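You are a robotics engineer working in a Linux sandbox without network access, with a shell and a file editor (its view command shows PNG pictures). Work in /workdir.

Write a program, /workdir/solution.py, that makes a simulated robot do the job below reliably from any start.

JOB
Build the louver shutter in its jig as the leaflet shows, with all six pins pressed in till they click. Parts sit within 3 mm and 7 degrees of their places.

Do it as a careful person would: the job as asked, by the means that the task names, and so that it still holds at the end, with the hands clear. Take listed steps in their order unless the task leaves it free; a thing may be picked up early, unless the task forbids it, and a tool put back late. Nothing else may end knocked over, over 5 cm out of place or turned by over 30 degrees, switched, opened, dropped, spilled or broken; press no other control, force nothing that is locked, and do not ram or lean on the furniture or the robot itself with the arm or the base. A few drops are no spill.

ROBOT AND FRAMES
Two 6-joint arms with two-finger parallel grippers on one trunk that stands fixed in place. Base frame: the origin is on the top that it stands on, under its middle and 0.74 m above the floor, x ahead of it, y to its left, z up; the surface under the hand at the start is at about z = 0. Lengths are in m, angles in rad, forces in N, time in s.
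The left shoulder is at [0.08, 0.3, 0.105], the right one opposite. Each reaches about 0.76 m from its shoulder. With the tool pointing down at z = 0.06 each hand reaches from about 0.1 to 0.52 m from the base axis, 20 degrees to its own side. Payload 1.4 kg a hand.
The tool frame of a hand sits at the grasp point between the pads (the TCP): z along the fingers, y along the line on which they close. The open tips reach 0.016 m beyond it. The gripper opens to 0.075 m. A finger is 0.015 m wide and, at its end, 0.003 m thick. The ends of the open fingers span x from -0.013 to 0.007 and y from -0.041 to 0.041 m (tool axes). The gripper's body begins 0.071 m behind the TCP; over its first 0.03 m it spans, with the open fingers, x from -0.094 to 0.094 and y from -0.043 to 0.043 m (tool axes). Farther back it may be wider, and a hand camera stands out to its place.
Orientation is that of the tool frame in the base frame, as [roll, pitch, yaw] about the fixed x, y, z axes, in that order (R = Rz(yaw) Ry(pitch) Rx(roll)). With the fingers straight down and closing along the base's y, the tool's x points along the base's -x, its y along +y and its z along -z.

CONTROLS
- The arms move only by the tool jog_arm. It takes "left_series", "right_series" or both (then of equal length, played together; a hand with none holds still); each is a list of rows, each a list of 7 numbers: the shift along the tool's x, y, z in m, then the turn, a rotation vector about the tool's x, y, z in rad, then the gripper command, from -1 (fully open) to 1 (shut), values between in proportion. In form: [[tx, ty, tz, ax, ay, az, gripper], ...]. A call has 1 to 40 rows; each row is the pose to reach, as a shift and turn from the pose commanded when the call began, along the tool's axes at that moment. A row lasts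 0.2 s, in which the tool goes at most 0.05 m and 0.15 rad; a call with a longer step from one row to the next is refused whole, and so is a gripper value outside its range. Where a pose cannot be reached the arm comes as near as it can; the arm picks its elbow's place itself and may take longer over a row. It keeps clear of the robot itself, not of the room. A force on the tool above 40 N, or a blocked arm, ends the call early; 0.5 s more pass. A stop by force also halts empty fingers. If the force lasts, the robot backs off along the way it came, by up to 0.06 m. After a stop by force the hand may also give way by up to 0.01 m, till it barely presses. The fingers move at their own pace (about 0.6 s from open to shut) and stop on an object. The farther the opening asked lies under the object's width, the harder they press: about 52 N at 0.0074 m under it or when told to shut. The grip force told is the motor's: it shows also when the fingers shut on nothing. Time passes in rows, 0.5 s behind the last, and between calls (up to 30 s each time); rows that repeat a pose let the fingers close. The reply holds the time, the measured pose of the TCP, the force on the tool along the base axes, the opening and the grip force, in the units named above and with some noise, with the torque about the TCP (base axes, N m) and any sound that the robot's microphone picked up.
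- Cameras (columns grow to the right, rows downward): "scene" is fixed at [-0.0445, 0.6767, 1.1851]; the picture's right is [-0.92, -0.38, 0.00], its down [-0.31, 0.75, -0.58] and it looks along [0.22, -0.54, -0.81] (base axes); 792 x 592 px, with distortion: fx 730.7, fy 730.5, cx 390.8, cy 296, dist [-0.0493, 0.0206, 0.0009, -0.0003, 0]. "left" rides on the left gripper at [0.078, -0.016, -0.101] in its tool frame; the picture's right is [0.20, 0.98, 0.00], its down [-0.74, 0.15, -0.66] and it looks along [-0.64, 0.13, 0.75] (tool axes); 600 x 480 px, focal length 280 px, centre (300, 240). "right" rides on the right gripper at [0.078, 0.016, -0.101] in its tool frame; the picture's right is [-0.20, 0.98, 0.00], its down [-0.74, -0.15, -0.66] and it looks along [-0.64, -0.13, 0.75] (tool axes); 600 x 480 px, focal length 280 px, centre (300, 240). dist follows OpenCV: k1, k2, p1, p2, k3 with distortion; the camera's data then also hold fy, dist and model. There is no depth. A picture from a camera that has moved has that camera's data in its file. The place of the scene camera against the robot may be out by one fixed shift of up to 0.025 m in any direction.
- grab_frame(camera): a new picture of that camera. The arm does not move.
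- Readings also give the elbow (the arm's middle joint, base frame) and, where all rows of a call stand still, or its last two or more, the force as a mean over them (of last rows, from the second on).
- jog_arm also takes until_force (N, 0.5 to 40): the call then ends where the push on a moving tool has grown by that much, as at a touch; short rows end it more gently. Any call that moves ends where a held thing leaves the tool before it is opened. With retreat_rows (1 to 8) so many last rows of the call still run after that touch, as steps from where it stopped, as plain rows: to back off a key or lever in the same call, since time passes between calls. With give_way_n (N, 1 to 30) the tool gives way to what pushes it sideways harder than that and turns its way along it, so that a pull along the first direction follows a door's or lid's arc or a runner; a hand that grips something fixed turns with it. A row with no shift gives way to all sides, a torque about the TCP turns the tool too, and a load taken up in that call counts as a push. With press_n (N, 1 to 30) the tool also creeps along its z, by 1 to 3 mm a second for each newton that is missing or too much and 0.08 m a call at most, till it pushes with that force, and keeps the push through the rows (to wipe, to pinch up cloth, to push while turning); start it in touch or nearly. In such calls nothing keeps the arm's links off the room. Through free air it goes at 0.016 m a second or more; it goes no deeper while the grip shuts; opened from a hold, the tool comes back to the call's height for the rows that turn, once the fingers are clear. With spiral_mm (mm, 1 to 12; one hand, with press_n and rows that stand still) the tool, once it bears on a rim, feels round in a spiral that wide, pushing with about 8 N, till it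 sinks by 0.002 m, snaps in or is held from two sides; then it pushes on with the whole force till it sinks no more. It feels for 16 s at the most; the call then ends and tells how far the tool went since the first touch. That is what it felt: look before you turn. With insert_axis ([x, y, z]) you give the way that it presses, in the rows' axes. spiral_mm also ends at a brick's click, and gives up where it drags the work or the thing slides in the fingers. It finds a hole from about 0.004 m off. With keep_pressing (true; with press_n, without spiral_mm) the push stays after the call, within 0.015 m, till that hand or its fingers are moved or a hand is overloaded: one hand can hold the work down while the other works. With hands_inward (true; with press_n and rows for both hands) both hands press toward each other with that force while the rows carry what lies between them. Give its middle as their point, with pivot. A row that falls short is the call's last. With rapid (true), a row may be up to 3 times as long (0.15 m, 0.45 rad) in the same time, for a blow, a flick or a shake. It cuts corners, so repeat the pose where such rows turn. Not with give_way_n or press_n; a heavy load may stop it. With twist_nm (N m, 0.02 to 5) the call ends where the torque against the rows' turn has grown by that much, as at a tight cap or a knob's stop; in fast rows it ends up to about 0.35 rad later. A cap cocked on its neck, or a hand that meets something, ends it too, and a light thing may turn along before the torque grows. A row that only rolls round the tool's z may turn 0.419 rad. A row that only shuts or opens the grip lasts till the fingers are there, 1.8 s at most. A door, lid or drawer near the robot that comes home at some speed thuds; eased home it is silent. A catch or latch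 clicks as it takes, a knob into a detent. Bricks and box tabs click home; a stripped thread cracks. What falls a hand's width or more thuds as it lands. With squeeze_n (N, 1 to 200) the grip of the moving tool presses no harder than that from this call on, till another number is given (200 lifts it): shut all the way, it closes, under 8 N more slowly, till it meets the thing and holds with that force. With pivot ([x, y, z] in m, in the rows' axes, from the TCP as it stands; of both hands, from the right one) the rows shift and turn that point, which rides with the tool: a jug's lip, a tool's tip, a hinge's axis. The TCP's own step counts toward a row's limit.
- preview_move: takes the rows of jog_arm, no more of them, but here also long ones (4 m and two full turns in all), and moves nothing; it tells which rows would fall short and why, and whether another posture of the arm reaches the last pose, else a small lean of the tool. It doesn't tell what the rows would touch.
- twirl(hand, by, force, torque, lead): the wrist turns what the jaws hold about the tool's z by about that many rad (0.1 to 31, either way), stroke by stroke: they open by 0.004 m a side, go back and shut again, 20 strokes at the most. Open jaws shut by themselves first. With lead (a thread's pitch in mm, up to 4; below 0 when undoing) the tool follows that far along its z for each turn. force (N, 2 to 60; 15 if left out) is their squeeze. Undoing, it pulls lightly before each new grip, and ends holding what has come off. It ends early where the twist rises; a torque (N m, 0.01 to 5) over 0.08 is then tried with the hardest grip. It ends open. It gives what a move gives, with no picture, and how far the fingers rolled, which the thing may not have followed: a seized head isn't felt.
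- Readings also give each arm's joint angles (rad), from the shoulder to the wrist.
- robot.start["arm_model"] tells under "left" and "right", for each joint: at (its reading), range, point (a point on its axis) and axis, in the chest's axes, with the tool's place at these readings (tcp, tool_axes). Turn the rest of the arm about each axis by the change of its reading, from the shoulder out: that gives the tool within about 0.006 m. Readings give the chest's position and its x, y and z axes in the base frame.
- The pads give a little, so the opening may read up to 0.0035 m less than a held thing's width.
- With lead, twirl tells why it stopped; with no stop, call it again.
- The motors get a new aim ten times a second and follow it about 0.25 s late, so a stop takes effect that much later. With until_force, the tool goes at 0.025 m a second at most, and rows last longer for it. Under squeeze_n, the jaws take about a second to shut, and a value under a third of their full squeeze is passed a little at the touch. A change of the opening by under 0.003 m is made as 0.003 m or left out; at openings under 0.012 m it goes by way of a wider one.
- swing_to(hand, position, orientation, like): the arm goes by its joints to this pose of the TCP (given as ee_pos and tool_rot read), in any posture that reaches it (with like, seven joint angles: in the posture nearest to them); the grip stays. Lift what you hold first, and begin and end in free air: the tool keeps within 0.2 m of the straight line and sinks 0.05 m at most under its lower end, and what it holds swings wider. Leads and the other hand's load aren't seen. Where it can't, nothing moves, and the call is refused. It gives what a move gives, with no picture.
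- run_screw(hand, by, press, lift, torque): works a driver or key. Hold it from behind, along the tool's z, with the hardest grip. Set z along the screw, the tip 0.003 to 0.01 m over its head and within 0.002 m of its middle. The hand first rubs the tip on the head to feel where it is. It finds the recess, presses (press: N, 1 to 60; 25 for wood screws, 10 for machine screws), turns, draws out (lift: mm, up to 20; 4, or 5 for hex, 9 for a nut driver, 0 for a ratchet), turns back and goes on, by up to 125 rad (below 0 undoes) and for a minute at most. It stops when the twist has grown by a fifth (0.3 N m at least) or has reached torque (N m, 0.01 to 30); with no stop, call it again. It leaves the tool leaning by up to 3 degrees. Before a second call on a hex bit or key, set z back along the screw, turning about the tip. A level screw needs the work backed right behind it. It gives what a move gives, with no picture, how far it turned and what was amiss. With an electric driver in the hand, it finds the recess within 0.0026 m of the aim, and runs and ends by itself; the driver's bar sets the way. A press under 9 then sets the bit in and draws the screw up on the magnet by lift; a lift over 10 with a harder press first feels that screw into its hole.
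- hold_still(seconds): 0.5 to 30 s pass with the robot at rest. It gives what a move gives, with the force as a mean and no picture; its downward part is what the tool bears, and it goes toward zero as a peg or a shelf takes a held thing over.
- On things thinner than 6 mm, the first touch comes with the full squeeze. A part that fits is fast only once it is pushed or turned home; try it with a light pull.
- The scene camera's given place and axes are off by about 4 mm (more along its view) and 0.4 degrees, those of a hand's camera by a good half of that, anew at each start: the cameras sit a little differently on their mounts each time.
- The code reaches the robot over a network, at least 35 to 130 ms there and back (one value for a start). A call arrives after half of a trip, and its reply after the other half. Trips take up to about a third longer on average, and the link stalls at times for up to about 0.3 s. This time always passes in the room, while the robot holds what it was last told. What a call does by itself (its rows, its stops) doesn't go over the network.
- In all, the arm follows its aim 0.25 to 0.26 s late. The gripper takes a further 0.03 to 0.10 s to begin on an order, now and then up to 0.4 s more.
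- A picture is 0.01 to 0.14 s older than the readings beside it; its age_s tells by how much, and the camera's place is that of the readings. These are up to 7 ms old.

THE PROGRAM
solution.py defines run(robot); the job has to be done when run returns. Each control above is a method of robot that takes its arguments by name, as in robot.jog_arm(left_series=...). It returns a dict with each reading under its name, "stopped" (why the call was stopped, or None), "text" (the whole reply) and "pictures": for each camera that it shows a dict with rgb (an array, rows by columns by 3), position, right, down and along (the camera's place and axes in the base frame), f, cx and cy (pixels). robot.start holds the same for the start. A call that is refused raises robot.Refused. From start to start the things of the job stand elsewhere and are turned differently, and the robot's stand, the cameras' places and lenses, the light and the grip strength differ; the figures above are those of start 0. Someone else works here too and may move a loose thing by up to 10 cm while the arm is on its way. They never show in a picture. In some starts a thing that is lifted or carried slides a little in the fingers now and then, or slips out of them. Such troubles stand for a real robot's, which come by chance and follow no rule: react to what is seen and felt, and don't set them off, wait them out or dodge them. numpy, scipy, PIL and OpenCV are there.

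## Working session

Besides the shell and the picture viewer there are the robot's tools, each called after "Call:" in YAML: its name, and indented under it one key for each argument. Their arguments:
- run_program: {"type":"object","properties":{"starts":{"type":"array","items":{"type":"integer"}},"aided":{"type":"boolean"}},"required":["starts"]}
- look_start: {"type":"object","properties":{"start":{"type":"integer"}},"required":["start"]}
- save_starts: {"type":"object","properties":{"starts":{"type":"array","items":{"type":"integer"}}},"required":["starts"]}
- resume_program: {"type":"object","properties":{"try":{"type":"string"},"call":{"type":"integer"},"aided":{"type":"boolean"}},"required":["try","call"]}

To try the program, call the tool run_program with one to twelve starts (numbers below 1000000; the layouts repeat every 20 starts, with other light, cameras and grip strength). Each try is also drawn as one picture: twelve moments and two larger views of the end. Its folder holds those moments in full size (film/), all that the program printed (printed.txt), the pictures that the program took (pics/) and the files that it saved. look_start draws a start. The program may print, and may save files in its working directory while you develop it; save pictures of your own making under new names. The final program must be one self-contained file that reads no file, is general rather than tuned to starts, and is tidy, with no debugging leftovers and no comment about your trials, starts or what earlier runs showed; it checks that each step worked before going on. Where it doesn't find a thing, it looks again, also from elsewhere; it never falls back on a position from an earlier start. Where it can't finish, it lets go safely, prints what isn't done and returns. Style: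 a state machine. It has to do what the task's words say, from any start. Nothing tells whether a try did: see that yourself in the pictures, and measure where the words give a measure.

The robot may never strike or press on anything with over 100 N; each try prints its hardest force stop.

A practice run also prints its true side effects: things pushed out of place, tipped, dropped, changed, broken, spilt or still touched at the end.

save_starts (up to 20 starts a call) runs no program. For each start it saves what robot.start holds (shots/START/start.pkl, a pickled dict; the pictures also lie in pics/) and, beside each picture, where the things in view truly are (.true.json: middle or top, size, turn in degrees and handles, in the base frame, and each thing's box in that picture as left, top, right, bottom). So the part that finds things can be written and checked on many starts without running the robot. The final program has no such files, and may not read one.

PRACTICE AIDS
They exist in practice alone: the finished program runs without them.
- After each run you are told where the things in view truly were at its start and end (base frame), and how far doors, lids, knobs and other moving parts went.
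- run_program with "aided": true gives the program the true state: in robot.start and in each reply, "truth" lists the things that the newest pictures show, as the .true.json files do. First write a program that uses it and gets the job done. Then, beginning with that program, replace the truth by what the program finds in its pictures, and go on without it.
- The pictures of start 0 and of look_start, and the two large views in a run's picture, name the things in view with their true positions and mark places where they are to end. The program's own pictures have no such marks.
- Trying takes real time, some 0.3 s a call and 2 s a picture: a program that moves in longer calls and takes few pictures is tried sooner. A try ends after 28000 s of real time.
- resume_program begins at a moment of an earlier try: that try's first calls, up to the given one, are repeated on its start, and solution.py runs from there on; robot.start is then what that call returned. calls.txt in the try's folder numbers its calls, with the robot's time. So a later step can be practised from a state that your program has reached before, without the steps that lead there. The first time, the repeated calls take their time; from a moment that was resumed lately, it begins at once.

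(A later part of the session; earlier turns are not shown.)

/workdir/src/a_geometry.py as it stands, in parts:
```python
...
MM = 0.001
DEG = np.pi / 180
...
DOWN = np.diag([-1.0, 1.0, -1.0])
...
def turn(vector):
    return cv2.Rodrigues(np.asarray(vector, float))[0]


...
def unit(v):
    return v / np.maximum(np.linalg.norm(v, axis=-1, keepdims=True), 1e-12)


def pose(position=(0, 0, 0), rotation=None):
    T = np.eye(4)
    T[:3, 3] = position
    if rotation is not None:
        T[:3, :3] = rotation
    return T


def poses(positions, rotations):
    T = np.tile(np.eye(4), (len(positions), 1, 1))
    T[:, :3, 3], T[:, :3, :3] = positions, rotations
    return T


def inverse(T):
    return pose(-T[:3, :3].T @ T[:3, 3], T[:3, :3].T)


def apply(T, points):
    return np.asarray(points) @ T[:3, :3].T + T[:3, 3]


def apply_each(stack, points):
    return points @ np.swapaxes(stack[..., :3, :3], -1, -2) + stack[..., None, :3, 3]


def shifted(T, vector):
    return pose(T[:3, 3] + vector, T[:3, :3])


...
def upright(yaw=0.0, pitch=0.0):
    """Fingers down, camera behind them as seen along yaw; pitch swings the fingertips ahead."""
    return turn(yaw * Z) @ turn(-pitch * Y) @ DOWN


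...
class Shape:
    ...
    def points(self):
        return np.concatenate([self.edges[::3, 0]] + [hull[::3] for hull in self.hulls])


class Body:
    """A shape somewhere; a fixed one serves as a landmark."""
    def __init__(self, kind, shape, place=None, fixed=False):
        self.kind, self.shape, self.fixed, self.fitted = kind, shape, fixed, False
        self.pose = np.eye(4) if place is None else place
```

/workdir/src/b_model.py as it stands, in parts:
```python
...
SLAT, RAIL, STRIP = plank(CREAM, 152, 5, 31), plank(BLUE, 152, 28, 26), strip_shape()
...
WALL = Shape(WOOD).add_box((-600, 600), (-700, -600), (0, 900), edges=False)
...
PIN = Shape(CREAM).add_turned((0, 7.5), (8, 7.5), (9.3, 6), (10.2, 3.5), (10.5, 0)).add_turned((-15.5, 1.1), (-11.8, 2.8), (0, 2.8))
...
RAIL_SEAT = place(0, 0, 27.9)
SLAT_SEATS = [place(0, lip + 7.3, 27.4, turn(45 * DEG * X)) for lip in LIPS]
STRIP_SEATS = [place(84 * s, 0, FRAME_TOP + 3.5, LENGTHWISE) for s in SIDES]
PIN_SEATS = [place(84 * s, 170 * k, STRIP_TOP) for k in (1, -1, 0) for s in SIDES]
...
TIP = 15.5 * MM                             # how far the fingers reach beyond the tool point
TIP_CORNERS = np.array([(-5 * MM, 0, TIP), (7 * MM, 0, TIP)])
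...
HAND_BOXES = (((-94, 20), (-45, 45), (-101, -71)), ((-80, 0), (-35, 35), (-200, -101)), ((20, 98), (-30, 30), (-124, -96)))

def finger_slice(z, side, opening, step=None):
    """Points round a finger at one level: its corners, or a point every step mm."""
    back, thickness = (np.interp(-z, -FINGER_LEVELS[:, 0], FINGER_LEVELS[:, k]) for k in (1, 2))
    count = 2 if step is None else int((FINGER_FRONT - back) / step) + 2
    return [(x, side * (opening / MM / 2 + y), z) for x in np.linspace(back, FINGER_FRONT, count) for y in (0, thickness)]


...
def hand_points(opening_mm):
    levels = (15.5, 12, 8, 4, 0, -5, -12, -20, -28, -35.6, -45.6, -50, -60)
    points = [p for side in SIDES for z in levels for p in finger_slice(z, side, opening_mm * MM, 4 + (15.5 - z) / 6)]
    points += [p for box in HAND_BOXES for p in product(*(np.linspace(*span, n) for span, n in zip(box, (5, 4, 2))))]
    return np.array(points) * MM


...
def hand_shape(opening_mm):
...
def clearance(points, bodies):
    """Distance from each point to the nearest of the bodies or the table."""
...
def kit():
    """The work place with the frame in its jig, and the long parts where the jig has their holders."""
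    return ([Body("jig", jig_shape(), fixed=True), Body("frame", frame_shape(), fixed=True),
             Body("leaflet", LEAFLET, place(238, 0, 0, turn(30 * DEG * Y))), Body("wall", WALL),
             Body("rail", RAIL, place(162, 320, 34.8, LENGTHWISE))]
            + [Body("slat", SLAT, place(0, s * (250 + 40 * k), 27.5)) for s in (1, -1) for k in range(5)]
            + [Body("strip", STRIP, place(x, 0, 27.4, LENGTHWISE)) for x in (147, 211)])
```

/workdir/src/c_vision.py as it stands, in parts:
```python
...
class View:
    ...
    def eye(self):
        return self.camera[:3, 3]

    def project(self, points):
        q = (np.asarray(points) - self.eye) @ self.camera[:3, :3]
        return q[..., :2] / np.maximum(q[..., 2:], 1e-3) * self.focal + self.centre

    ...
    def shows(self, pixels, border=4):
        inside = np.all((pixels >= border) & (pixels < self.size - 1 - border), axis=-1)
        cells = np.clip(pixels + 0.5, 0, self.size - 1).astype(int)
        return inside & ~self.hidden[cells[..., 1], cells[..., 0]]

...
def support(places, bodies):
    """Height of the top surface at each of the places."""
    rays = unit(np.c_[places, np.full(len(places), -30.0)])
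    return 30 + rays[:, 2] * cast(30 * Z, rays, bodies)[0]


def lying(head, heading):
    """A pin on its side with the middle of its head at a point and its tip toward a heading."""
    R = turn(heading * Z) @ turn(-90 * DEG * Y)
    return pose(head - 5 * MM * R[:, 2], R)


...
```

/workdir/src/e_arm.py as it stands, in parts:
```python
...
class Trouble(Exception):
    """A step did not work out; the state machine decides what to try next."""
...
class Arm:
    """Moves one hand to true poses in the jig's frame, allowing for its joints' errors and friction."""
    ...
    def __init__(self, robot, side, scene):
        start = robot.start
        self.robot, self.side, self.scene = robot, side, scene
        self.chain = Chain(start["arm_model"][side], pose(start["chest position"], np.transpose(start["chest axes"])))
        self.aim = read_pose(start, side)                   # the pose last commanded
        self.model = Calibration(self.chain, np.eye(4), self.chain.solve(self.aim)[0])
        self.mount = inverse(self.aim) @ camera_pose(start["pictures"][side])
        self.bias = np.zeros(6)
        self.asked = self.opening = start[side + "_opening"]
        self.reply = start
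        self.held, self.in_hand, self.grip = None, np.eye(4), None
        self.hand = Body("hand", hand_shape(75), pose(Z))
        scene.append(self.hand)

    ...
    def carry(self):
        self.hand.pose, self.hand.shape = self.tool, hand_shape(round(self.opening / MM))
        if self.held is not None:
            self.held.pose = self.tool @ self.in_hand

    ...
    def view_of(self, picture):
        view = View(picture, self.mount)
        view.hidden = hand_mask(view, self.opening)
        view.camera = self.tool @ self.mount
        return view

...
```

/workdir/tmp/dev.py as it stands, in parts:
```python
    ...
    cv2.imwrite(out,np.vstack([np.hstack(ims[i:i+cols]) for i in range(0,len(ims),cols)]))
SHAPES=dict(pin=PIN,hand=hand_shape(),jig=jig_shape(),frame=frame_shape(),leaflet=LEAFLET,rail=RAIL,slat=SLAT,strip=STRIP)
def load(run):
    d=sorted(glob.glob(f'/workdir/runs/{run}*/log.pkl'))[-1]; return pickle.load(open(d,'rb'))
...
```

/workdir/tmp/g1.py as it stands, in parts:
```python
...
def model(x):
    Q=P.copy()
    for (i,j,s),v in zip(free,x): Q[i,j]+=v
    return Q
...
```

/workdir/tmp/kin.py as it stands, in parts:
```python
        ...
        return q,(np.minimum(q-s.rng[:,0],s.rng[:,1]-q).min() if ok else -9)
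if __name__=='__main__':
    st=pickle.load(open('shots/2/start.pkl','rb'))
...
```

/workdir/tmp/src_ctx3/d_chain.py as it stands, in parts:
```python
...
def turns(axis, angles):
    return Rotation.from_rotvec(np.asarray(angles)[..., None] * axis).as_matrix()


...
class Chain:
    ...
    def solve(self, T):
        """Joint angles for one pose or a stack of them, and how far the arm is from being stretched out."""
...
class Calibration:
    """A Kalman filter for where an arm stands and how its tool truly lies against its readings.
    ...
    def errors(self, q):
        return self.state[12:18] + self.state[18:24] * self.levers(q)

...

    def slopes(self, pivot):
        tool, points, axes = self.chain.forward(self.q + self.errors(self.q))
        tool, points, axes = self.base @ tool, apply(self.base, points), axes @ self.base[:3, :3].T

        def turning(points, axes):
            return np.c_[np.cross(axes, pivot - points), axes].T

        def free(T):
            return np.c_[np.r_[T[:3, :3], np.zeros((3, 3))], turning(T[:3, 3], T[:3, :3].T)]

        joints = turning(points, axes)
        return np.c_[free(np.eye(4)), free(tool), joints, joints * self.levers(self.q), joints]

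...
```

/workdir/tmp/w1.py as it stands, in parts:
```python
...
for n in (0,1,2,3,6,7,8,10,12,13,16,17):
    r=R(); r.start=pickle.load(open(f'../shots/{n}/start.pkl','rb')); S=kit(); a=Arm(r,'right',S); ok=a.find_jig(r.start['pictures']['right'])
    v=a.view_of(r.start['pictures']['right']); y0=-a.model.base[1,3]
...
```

```bash
cd /workdir; rm src/f_skills.py; cat > src/f_plan.py <<'E'


# ---------------------------------------------------------------- grips and plans

HALF_TURNS = np.array([np.eye(4)] + [pose(rotation=turn(np.pi * axis)) for axis in (X, Y, Z)])
SPINS = np.array([pose(rotation=turn(angle * DEG * Z)) for angle in range(0, 360, 10)])


class Grip:
    """A way to hold a part: the tool's pose in the part's frame, and the way back in the tool's own."""

    def __init__(self, place, away, width, opening, cost, spot):
        self.pose, self.away, self.width, self.opening, self.cost, self.spot = place, away, width, opening, cost, spot

    def on(self, part_pose, back=0.0):
        return part_pose @ self.pose @ pose(back * self.away)

    def turned(self, symmetry):
        return Grip(symmetry @ self.pose, self.away, self.width, self.opening, self.cost, self.spot)


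def plank_grips(shape, spot, opening, depths, alongs):
    """Grips on a plank's "sides", as it is fitted, or on its "top" and bottom; earlier values are preferred."""
    quarter = int(spot == "top")
    width, height = np.roll(shape.boxes[0, 1, 1:], quarter)
    grips = []
    for (i, along), (k, depth), pitch in product(enumerate(alongs), enumerate(depths), np.arange(-3, 7) * 0.1):
        R = upright(0, pitch)
        place = pose((along * MM - TIP * R[0, 2], 0, height - depth * MM - np.min(TIP_CORNERS @ R[2])), R)
        grips.append(Grip(pose(rotation=turn(quarter * 90 * DEG * X)) @ place, R[2], 2 * width, opening * MM,
                          0.2 * i + 0.3 * k + abs(pitch) + quarter, spot))
    return grips


def pin_grips():
    """Grips from the side on a pin's "shank" or "head", and from the "end" on its head."""
    grips = []
    pad = np.array([finger_slice(z, 1, 0)[k] for z in np.arange(-8, 15.6, 0.5) for k in (0, 2)]) * MM
    level = pose(rotation=turn(90 * DEG * Y))
    for backward, pitch, depth in product((0, 1), np.arange(-20, 41, 10) * DEG, (5, 3.5)):
        R = upright(np.pi * backward, pitch)
        along, _, height = R @ pad.T
        lift = -depth * MM - height.min()
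        at_axis, by_head = along[height + lift < 0], along[height + lift < 7.5 * MM]
        cost = 0.2 * (5 - depth) + 0.5 * abs(pitch)
        shift = 2.2 * MM - by_head.min()
        contact = 11.8 * MM - shift - at_axis.min()
        if contact > 4.5 * MM:
            grips.append(Grip(level @ pose((shift, 0, lift), R), R[2], 5.6 * MM, 14 * MM,
                              cost + 0.5 * backward + 0.1 * (9.6 - contact / MM), "shank"))
        grips.append(Grip(level @ pose((0.5 * MM - at_axis.max(), 0, lift), R), R[2], 15 * MM, 23 * MM, cost + 1.5 * (1 - backward), "head"))
    for tilt in np.array([0, 10, 20, 30, 38, 44]) * DEG:
        R = turn(tilt * Y) @ DOWN
        point = np.array([(1 + 6 * tilt) * MM, 0, TIP])
        origin = point + R[:, 2] * (np.min((TIP_CORNERS - point) @ R[:, 2]) - 1.5 * MM)
        grips.append(Grip(inverse(pose(origin, R)), R[:, 2], 15 * MM, 24 * MM, 3 * tilt ** 2, "end"))
    return grips


class Kind:
    """What there is to know for handling one kind of part; lengths count along a seat's z."""

    def __init__(self, symmetries, grips, hover, shortfall=0.0):
        self.symmetries, self.basic_grips, self.hover, self.shortfall = symmetries, grips, hover, shortfall
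        self.grips = [grip.turned(symmetry) for grip in grips for symmetry in symmetries]


KINDS = {
    "rail": Kind(HALF_TURNS, plank_grips(RAIL, "sides", 48, (13,), (-15, 0, 15, -35, 35))
                 + plank_grips(RAIL, "top", 46, (13,), (0, -35, 35)), 0.045),
    "slat": Kind(HALF_TURNS, plank_grips(SLAT, "sides", 22, (9, 6), (-15, 0, 15, -35, 35))
                 + plank_grips(SLAT, "top", 43, (4,), (0, -25, 25, -45, 45)), 0.068, 0.023),
    "strip": Kind(HALF_TURNS, plank_grips(STRIP, "sides", 46, (6,), (0, -20, 20, -45, 45))
                  + plank_grips(STRIP, "top", 24, (12,), (0, -50, 50)), 0.03),
    "pin": Kind(SPINS, pin_grips(), 0.035),
}


def hand_room(tools, opening, bodies):
    """How far the hand stays from the bodies at the tightest of the poses."""
    return clearance(apply_each(np.array(tools), hand_points(round(opening / MM))), bodies).min()


def obstacles(arm, part):
    return [body for body in arm.scene if body.kind != "hand" and body is not part]


def shortfall(arm, part, seat, in_hand, width):
    """How far before its seat a part has to be let go for the hand to stay clear; None if too far."""
    for short in np.r_[np.arange(0, KINDS[part.kind].shortfall, 3 * MM), KINDS[part.kind].shortfall]:
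        if hand_room([seat @ pose(short * Z) @ inverse(in_hand)], width, obstacles(arm, part)) > (0.5 * MM if short else -0.5 * MM):
            return short
    return None


def berth(arm, part, seat, in_hand, width):
    """The cost of fitting a part as it lies in a hand, and its pose in the hand as the seat has it."""
    kind = KINDS[part.kind]
    grips = kind.symmetries @ inverse(in_hand)
    ease = np.minimum(*(arm.model.ease(seat @ pose(height * Z) @ grips) for height in (0, kind.hover)))
    ease[(seat @ grips)[:, 2, 2] > -0.55] = -1
    for k in np.argsort(-ease)[:6]:
        short = shortfall(arm, part, seat, inverse(grips[k]), width) if ease[k] > 0 else None
        if short is not None:
            return 3 * (0.35 - ease[k]) + 10 * short, inverse(grips[k])
    return np.inf, None


def fitting_grips(arm, part, seat):
    """The grips with which an arm could fit a part, the cheapest first."""
    found = []
    for grip in sorted((g for g in KINDS[part.kind].basic_grips if g.spot in ("sides", "end")), key=lambda g: g.cost):
        if len(found) < 8:
            cost = berth(arm, part, seat, inverse(grip.pose), grip.width)[0]
            found += [(cost + grip.cost, grip)] if cost < np.inf else []
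    return sorted(found, key=lambda f: f[0])


def pick_grips(arm, part):
    """The grips with which an arm reaches a resting part from above, each with its cost, the cheapest first."""
    grips = [grip for grip in KINDS[part.kind].grips if part.pose[2, :3] @ grip.pose[:3, 2] < -0.65]
    if not grips:
        return []
    tools = np.array([[grip.on(part.pose, back) for grip in grips] for back in (0, 0.035)])
    ease = arm.model.ease(tools).min(0)
    costs = np.array([grip.cost for grip in grips]) + 3 * (0.35 - ease) + 2 * np.abs(tools[0, :, 2, 1])
    return [(costs[k], grips[k]) for k in np.argsort(costs) if ease[k] > 0]


def pick_room(arm, part, grip):
    tools = [shifted(grip.on(part.pose, back * MM), 2 * MM * Z) for back in (0, 7, 15, 30)]
    return hand_room(tools, grip.opening, obstacles(arm, part))


def plan_pick(arms, parts, seat):
    """The part, arm and grip with which a seat is filled most easily, handovers included."""
    final = {arm: min([cost for cost, _ in fitting_grips(arm, parts[0], seat)] + [9]) for arm in arms}
    options = []
    for part, (arm, other) in product(parts, (arms, arms[::-1])):
        for cost, grip in pick_grips(arm, part):
            passed = {"shank": 1 + final[other], "head": 1.5 + final[arm]}.get(grip.spot, min(1.5 + final[other], 3 + final[arm]))
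            cost += part.doubt
            options.append((cost + (0 if grip.spot == "sides" else passed), cost, passed, part, arm, grip))
    best, plan = np.inf, None
    for least, cost, passed, part, arm, grip in sorted(options, key=lambda o: o[0]):
        if least >= best:
            break
        room = pick_room(arm, part, grip)
        if room > 1.2 * MM:
            direct = berth(arm, part, seat, inverse(grip.pose), grip.width)[0] if grip.spot == "sides" else np.inf
            cost += min(direct, passed) + 0.4 * max(4 - room / MM, 0)
            if cost < best:
                best, plan = cost, (part, arm, grip)
    if plan is None:
        raise Trouble("no hand gets at the " + parts[0].kind)
    return plan


def room_between_hands(giver, grip):
    """The least gap between the hands while a grip takes over what the giver holds."""
    giving, part = pose(Z), pose(Z) @ giver.in_hand
    closed = [Body("hand", hand_shape(round(width / MM)), T) for width, T in ((giver.grip.width, giving), (grip.width, grip.on(part)))]
    coming = hand_room([grip.on(part, back * MM) for back in (0, 12, 35)], grip.opening, closed[:1])
    if coming < 2 * MM:
        return coming
    return min(coming, hand_room([giving @ pose(back * MM * giver.grip.away) for back in (0, 12, 35)], giver.grip.opening, closed[1:]))


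def meeting(giver, taker, options):
    """The best of the taker's grips, and a pose in the air at which both hands reach the part at ease."""
    random = np.random.default_rng(1)
    middle = apply(giver.model.base, (0.27, 0, 0.16))
    giving = np.array([inverse(giver.in_hand) @ pose(back * giver.grip.away) for back in (0, 0.05)])

    def score(places, chosen):
        total = -2 * places[:, 2, 3] - 0.25 * np.array([options[k][0] for k in chosen])
        taking = np.array([[grip.on(np.eye(4), back) for _, grip in options] for back in (0, 0.06)])[:, chosen]
        ease = []
        for arm, tools in ((giver, places @ giving[:, None]), (taker, places @ taking)):
            ease.append(arm.model.ease(tools).min(0))
            lowest = apply_each(tools[0], HAND_CORNERS)[..., 2].min(1)
            total += 0.12 * -(tools[0] @ arm.mount)[:, 2, 2] - 10 * np.maximum(0.085 - lowest, 0)
        return total + ease[0] + ease[1] + np.where(np.minimum(*ease) > 0.03, 0, 3 * np.minimum(*ease) - 1), np.minimum(*ease)

    count = 4000
    places = poses(middle + random.uniform(-1, 1, (count, 3)) * (0.07, 0.1, 0.05), Rotation.random(count, random_state=1).as_matrix())
    chosen = random.integers(len(options), size=count)
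    for size in (0.3, 0.15, 0.07):
        order = np.argsort(-score(places, chosen)[0])[:30]
        order = np.r_[order, np.repeat(order, 30)]
        nudge = size * random.normal(size=(len(order), 6)) * (np.arange(len(order)) >= 30)[:, None]
        places = poses(np.clip(places[order, :3, 3] + 0.1 * nudge[:, :3], middle - (0.09, 0.14, 0.06), middle + (0.09, 0.14, 0.07)),
                       Rotation.from_rotvec(nudge[:, 3:]).as_matrix() @ places[order, :3, :3])
        chosen = chosen[order]
    total, ease = score(places, chosen)
    around = obstacles(giver, giver.held)
    for k in np.argsort(-total)[:150]:
        grip = options[chosen[k]][1]
        tools = [grip.on(places[k], back) for back in (0, 0.06)] + list(places[k] @ giving)
        if ease[k] > 0.03 and min(hand_room(tools, 0.03, around), clearance(apply(places[k], giver.held.shape.points), around).min()) > 0.02:
            return grip, places[k]
    return None


def plan_pass(giver, taker, seat):
    """A handover after which the taker can fit the part, or else one that lets the giver take it anew."""
    kind = KINDS[giver.held.kind]
    relays = [(grip.cost, grip) for grip in kind.basic_grips if grip.spot in ("sides", "shank") and grip.cost < 0.45]
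    for wanted in (fitting_grips(taker, giver.held, seat), relays):
        options = []
        for (cost, basic), symmetry in product(wanted, kind.symmetries[::max(len(kind.symmetries) // 12, 1)]):
            grip = basic.turned(symmetry)
            room = room_between_hands(giver, grip) if cost < wanted[0][0] + 1 else 0
            crossed = 1 - abs((giver.in_hand @ grip.pose)[1, 1]) if giver.held.kind == "pin" else 1
            if room > 2 * MM:
                options.append((cost + 0.1 * max(8 - room / MM, 0) - 0.5 * crossed, grip))
        plan = meeting(giver, taker, sorted(options, key=lambda o: o[0])[:16]) if options else None
        if plan is not None:
            return plan
    return None


def vantage(arms, targets, weights, reach):
    """The arm and pose from which a camera has most of the weighted targets in view within a range."""
    random = np.random.default_rng(int(1e6 * weights.sum()))
    count, best = 500, (0, None, None)
    spots = targets[random.choice(len(targets), count, p=weights / weights.sum())]
    for arm in arms:
        spots[:, 2] = np.maximum(reach * random.uniform(0.3, 0.45, count), 0.085)
        places = spots + random.normal(size=(count, 3)) * (0.05, 0.05, 0)
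        outward = places - apply(arm.model.base, arm.chain.points[0])
        yaws = np.arctan2(outward[:, 1], outward[:, 0]) + random.normal(0, 0.6, count)
        tools = poses(places, [upright(yaw, pitch) for yaw, pitch in zip(yaws, random.uniform(-0.35, 0.6, count))])
        view = arm.view_of(arm.robot.start["pictures"][arm.side])
        for tool in tools[arm.model.ease(tools) > 0.05]:
            view.camera = tool @ arm.mount
            sight = targets - view.eye
            distance = np.linalg.norm(sight, axis=1)
            gain = np.sum(weights * view.shows(view.project(targets), 25) * (distance < reach) * -sight[:, 2] / distance)
            if gain > best[0] and hand_room([tool], arm.opening, obstacles(arm, None)) > 0.025:
                best = gain, arm, tool
    return best[1:]
E
python - <<'E'
def sub(path, old, new, count=1):
    s=open(path).read(); assert old in s, (path, old); open(path,'w').write(s.replace(old,new,count))
sub('/workdir/src/d_chain.py','''    def slopes(self, pivot):''','''    def ease(self, T):
        """Like the margin, but below zero near a limit, never over 0.35, and less for a twisted wrist."""
        true, stretch = self.chain.solve(inverse(self.base) @ T @ inverse(self.flange))
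        margin = np.minimum(stretch, self.chain.margin(true - self.errors(self.q))) - 0.05
        return np.minimum(margin, 0.35) * (1 - 0.1 * np.abs(true[..., 5]))

    def slopes(self, pivot):''')
sub('/workdir/src/b_model.py','''

def finger_slice(''','''HAND_CORNERS = np.array([corner for box in HAND_BOXES for corner in product(*box)]) * MM


def finger_slice(''')
sub('/workdir/src/a_geometry.py','''        self.kind, self.shape, self.fixed, self.fitted = kind, shape, fixed, False
        self.pose = np.eye(4) if place is None else place
''','''        self.kind, self.shape, self.fixed = kind, shape, fixed
        self.pose = np.eye(4) if place is None else place
        self.fitted = False                 # it is in the frame and goes where that goes
        self.doubt = 0.0                    # a cost that puts it behind its like
''')
sub('/workdir/tmp/dev.py',"hand=hand_shape(),","hand=hand_shape(15),wall=WALL,")
E
cd tmp; export OMP_NUM_THREADS=1; cat > q1.py <<'E'
from dev import *
class R: pass
def setup(n):
    r=R(); r.start=pickle.load(open(f'../shots/{n}/start.pkl','rb')); S=kit(); arms=[Arm(r,h,S) for h in ('left','right')]
    y0={0:-.055,7:-.005,6:.095}.get(n,.045)
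    for a in arms: a.model=Calibration(a.chain,pose((-0.284,-y0,0)),a.model.q); a.carry()
    return r,S,arms
if __name__=='__main__':
  for n in (0,6):
    r,S,arms=setup(n)
    jobs=[('rail',RAIL_SEAT)]+[('slat',s) for s in SLAT_SEATS]+[('strip',s) for s in STRIP_SEATS]+[('pin',s) for s in PIN_SEATS]
    for kind,seat in jobs:
        if kind=='pin' and not any(b.kind=='pin' for b in S):
            rg=np.random.default_rng(n)
            for p in [(.015,-.223),(.084,-.218),(-.056,-.48),(.2,-.415),(.255,-.35),(.1,-.33)]: S.append(Body('pin',PIN,lying(np.r_[p,support(np.array([p]),S)[0]+.0075],rg.uniform(0,6.3))))
        parts=[b for b in S if b.kind==kind and not b.fitted]; t=time.time()
        if kind!='pin': parts=parts[:1]
        part,arm,grip=plan_pick(arms,parts,seat); T=grip.on(part.pose)
        out='%s %s %s c%.2f at %s z%s room %.1f (%.1fs)'%(kind,arm.side,grip.spot,grip.cost,(T[:3,3]*1e3).round(),T[:3,2].round(2),pick_room(arm,part,grip)*1e3,time.time()-t)
        for _ in range(4):
            arm.held,arm.in_hand,arm.grip=part,inverse(grip.pose),grip
            c,H=berth(arm,part,seat,arm.in_hand,grip.width)
            if H is not None: out+=' | fit %.2f short %.0f'%(c,shortfall(arm,part,seat,H,grip.width)*1e3); arm.held=None; break
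            other=arms[1-arms.index(arm)]; t=time.time(); plan=plan_pass(arm,other,seat)
            if plan is None: out+=' NO PASS'; arm.held=None; break
            g,P=plan; out+='\n     -> %s %s c%.2f at %s zg%s zt%s room %.1f ease %.2f %.2f (%.1fs)'%(other.side,g.spot,g.cost,(P[:3,3]*1e3).round(),grip.on(P)[:3,2].round(1),g.on(P)[:3,2].round(1),room_between_hands(arm,g)*1e3,arm.model.ease(grip.on(P)),other.model.ease(g.on(P)),time.time()-t)
            arm.held=None; arm,grip=other,g
        part.pose=seat; part.fitted=True; print(out)
E
python q1.py
```

```text
Traceback (most recent call last):
  File "/workdir/tmp/q1.py", line 18, in <module>
    part,arm,grip=plan_pick(arms,parts,seat); T=grip.on(part.pose)
                  ~~~~~~~~~^^^^^^^^^^^^^^^^^
  File "/workdir/src/f_plan.py", line 140, in plan_pick
    for cost, grip in pick_grips(arm, part):
                      ~~~~~~~~~~^^^^^^^^^^^
  File "/workdir/src/f_plan.py", line 125, in pick_grips
    ease = arm.model.ease(tools).min(0)
           ~~~~~~~~~~~~~~^^^^^^^
  File "/workdir/src/d_chain.py", line 114, in ease
    true, stretch = self.chain.solve(inverse(self.base) @ T @ inverse(self.flange))
                    ~~~~~~~~~~~~~~~~^^^^^^^^^^^^^^^^^^^^^^^^^^^^^^^^^^^^^^^^^^^^^^^
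  File "/workdir/src/d_chain.py", line 43, in solve
    wrist, R = turned(a[0], -yaw, wrist) + p[0], turns(a[0], -yaw) @ G[..., :3, :3]
               ~~~~~~^^^^^^^^^^^^^^^^^^^
  File "/workdir/src/d_chain.py", line 10, in turned
    return (turns(axis, angles) @ np.asarray(vectors)[..., None])[..., 0]
            ~~~~~^^^^^^^^^^^^^^
  File "/workdir/src/d_chain.py", line 6, in turns
    return Rotation.from_rotvec(np.asarray(angles)[..., None] * axis).as_matrix()
           ~~~~~~~~~~~~~~~~~~~~^^^^^^^^^^^^^^^^^^^^^^^^^^^^^^^^^^^^^^
  File "scipy/spatial/transform/_rotation.pyx", line 1280, in scipy.spatial.transform._rotation.Rotation.from_rotvec
ValueError: Expected `rot_vec` to have shape (3,) or (N, 3), got (2, 100, 3)
```

```bash
cd /workdir; cat > tmp/ed.py <<'E'
def sub(path, old, new, count=1):
    path='/workdir/'+path
    s=open(path).read(); assert old in s, (path, old); open(path,'w').write(s.replace(old,new,count))
E
cd tmp; python - <<'E'
from ed import *
sub('src/d_chain.py','''    return Rotation.from_rotvec(np.asarray(angles)[..., None] * axis).as_matrix()
''','''    cross, angles = np.cross(np.eye(3), axis), np.asarray(angles)[..., None, None]
    return np.eye(3) + np.sin(angles) * cross + (1 - np.cos(angles)) * (cross @ cross)
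''')
E
export OMP_NUM_THREADS=1; python -c "
from dev import *
a=unit(np.array([.2,.5,.7])); print(np.abs(turns(a,.7)-turn(.7*a)).max())"; python q1.py
```

```text
2.7755575615628914e-17
rail left sides c0.30 at [162. 340.  52.] z[-0.   -0.3  -0.96] room 24.8 (0.2s) | fit 0.19 short 0
slat left sides c0.00 at [-15. 250.  50.] z[ 0.  0. -1.] room 22.2 (0.5s)
     -> right sides c0.30 at [ 19. 100. 185.] zg[ 0.2 -1.  -0.2] zt[ 0.  1. -0.] room 13.6 ease 0.31 0.32 (0.1s) | fit 0.10 short 3
slat left sides c0.00 at [-15. 290.  50.] z[ 0.  0. -1.] room 22.2 (0.4s)
     -> right sides c0.30 at [ 19. 100. 185.] zg[ 0.2 -1.  -0.2] zt[ 0.  1. -0.] room 13.6 ease 0.31 0.32 (0.1s) | fit 0.10 short 3
slat left sides c0.00 at [-15. 330.  50.] z[ 0.  0. -1.] room 22.2 (0.4s)
     -> right sides c0.30 at [ 19. 100. 185.] zg[ 0.2 -1.  -0.2] zt[ 0.  1. -0.] room 13.6 ease 0.31 0.32 (0.1s) | fit 0.09 short 3
slat left sides c0.00 at [-15. 370.  50.] z[ 0.  0. -1.] room 22.2 (0.4s)
     -> right sides c0.30 at [ 19. 100. 185.] zg[ 0.2 -1.  -0.2] zt[ 0.  1. -0.] room 13.6 ease 0.31 0.32 (0.1s) | fit 0.08 short 3
slat left sides c0.00 at [-15. 410.  50.] z[ 0.  0. -1.] room 24.0 (0.5s)
     -> right sides c0.30 at [  5. 110. 202.] zg[ 0.2 -1.  -0.2] zt[-0.  1. -0.] room 13.6 ease 0.31 0.32 (0.2s) | fit 0.19 short 15
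slat right sides c0.00 at [ -15. -250.   50.] z[ 0.  0. -1.] room 22.2 (0.1s) | fit 0.04 short 0
slat right sides c0.00 at [ -15. -290.   50.] z[ 0.  0. -1.] room 22.2 (0.1s) | fit 0.03 short 0
slat right sides c0.00 at [ -15. -330.   50.] z[ 0.  0. -1.] room 22.2 (0.1s) | fit 0.02 short 0
slat right sides c0.00 at [ -15. -370.   50.] z[ 0.  0. -1.] room 22.2 (0.1s) | fit 0.06 short 0
slat right sides c0.40 at [ -17. -410.   53.] z[ 0.1  0.  -1. ] room 27.0 (0.8s) | fit 0.32 short 21
strip right sides c0.40 at [147.  -6.  42.] z[ 0.    0.39 -0.92] room 14.9 (0.1s) | fit 0.06 short 0
strip right sides c0.60 at [211.  -9.  42.] z[ 0.    0.56 -0.83] room 14.5 (0.1s) | fit 0.10 short 0
pin right shank c0.45 at [ 213. -414.   31.] z[ 0.34  0.04 -0.94] room 4.5 (0.2s)
     -> left end c0.82 at [-11. 135. 100.] zg[-0.3  0.7 -0.6] zt[ 0.8 -0.  -0.6] room 2.0 ease 0.32 0.33 (0.2s) | fit 0.01 short 0
pin right shank c0.45 at [ 260. -362.   19.] z[ 0.14 -0.31 -0.94] room 4.5 (0.2s)
     -> left end c0.82 at [-11. 135. 100.] zg[-0.3  0.7 -0.6] zt[ 0.8 -0.  -0.6] room 2.0 ease 0.32 0.33 (0.2s) | fit 0.00 short 0
pin right head c0.00 at [  84. -219.   30.] z[-0.  0. -1.] room 4.5 (0.1s)
     -> left shank c0.17 at [-60.  11. 100.] zg[ 0.5  0.1 -0.9] zt[-0.3 -0.6 -0.8] room 2.2 ease 0.30 0.34 (0.3s)
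     -> right end c0.09 at [ 13. 127. 100.] zg[-0.1 -0.7 -0.7] zt[ 0.4  0.8 -0.4] room 4.3 ease 0.30 0.31 (0.3s) | fit 0.08 short 0
pin right head c0.09 at [  15. -223.   31.] z[ 0.11  0.13 -0.98] room 4.5 (0.1s)
     -> left shank c0.45 at [ 30.  53. 179.] zg[-0.  1. -0.] zt[ 0.2 -1.   0. ] room 3.2 ease 0.24 0.29 (0.2s)
     -> right end c0.37 at [-51. 121. 103.] zg[-0.2 -0.6 -0.7] zt[ 0.7  0.5 -0.6] room 2.4 ease 0.31 0.35 (0.2s) | fit 0.01 short 0
pin right head c1.67 at [  96. -328.   31.] z[ 0.29 -0.17 -0.94] room 2.6 (0.4s)
     -> left shank c0.45 at [ 76. -21. 193.] zg[ 0.5  0.9 -0.1] zt[ 0.2 -1.   0. ] room 2.7 ease 0.30 0.29 (0.3s)
     -> right end c0.37 at [-51. 121. 103.] zg[-0.2 -0.6 -0.7] zt[ 0.7  0.5 -0.6] room 2.4 ease 0.31 0.35 (0.2s) | fit 0.00 short 0
pin right shank c0.45 at [ -45. -469.  347.] z[ 0.48 -0.5  -0.72] room 40.0 (0.0s)
     -> left end c0.37 at [ 26.  -6. 100.] zg[-0.1  0.7 -0.7] zt[ 0.6 -0.2 -0.8] room 2.1 ease 0.32 0.30 (0.2s) | fit 0.00 short 0
rail left sides c0.10 at [162. 303.  51.] z[ 0.   0.1 -1. ] room 24.8 (0.1s) | fit 0.08 short 0
slat left sides c0.60 at [-24. 250.  51.] z[ 0.56  0.   -0.83] room 21.9 (0.4s) | fit 0.67 short 0
slat left sides c0.60 at [-24. 290.  51.] z[ 0.56  0.   -0.83] room 21.9 (0.4s) | fit 0.84 short 0
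slat left sides c0.60 at [-24. 330.  51.] z[ 0.56  0.   -0.83] room 21.9 (0.5s) | fit 1.02 short 0
slat left sides c0.00 at [-15. 370.  50.] z[ 0.  0. -1.] room 22.2 (0.4s)
     -> right sides c0.30 at [ -1. -47. 196.] zg[ 0.2 -1.  -0.2] zt[-0.  1. -0.] room 13.6 ease 0.32 0.33 (0.1s) | fit 0.12 short 3
slat left sides c0.10 at [-17. 410.  50.] z[ 0.1  0.  -1. ] room 24.0 (0.4s)
     -> right sides c0.30 at [ 43. -54. 221.] zg[ 0.  -0.9 -0.4] zt[0.2 1.  0. ] room 21.7 ease 0.29 0.33 (0.2s) | fit 0.24 short 15
slat right sides c0.00 at [ -15. -250.   50.] z[ 0.  0. -1.] room 22.2 (0.1s) | fit 0.09 short 0
slat right sides c0.00 at [ -15. -290.   50.] z[ 0.  0. -1.] room 22.2 (0.1s) | fit 0.09 short 0
slat right sides c0.00 at [ -15. -330.   50.] z[ 0.  0. -1.] room 22.2 (0.1s) | fit 0.08 short 0
slat right sides c0.00 at [ -15. -370.   50.] z[ 0.  0. -1.] room 22.2 (0.1s) | fit 0.07 short 0
slat right sides c0.30 at [ -15. -410.   53.] z[ 0.  0. -1.] room 27.0 (0.7s) | fit 0.27 short 21
strip left sides c0.30 at [147.   5.  42.] z[-0.   -0.3  -0.96] room 14.9 (0.1s) | fit 0.06 short 0
strip left sides c0.60 at [211.   9.  42.] z[-0.   -0.56 -0.83] room 14.5 (0.1s) | fit 0.11 short 0
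pin right shank c0.45 at [ 268. -351.   19.] z[ 0.34 -0.02 -0.94] room 4.5 (0.1s)
     -> left end c0.82 at [ -63. -121.  100.] zg[-0.3  0.6 -0.7] zt[ 0.8 -0.4 -0.5] room 5.1 ease 0.32 0.34 (0.2s) | fit 0.01 short 0
pin right shank c0.94 at [  -4. -228.   31.] z[ 0.33  0.08 -0.94] room 4.5 (0.2s)
     -> left end c0.09 at [ -2. -86. 107.] zg[ 0.5  0.6 -0.6] zt[-0.2 -0.7 -0.6] room 4.7 ease 0.34 0.30 (0.2s) | fit 0.01 short 0
pin right head c0.00 at [ -55. -481.   18.] z[-0. -0. -1.] room 4.5 (0.1s)
     -> left shank c0.17 at [ -60. -139.  100.] zg[ 0.5  0.1 -0.9] zt[-0.3 -0.6 -0.8] room 2.2 ease 0.30 0.34 (0.3s)
     -> right end c0.09 at [ -3. -17. 100.] zg[-0.1 -0.7 -0.7] zt[ 0.4  0.8 -0.4] room 4.3 ease 0.30 0.30 (0.2s) | fit 0.00 short 0
pin right head c0.00 at [  85. -219.   30.] z[-0. -0. -1.] room 3.8 (0.1s)
     -> left shank c0.17 at [ -60. -139.  100.] zg[ 0.5  0.1 -0.9] zt[-0.3 -0.6 -0.8] room 2.2 ease 0.30 0.34 (0.3s)
     -> right end c0.09 at [ 22.  -4. 100.] zg[-0.  -0.7 -0.7] zt[ 0.3  0.9 -0.4] room 4.3 ease 0.29 0.31 (0.2s) | fit 0.07 short 0
pin right shank c0.94 at [  87. -345.   31.] z[ 0.23  0.26 -0.94] room 4.5 (0.1s)
     -> left end c0.09 at [ 22. -57. 116.] zg[ 0.6  0.6 -0.6] zt[-0.1 -0.8 -0.6] room 4.7 ease 0.34 0.30 (0.2s) | fit 0.01 short 0
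pin right head c0.35 at [ 193. -414.  250.] z[ 0.64 -0.27 -0.72] room 40.0 (0.0s) NO PASS
```

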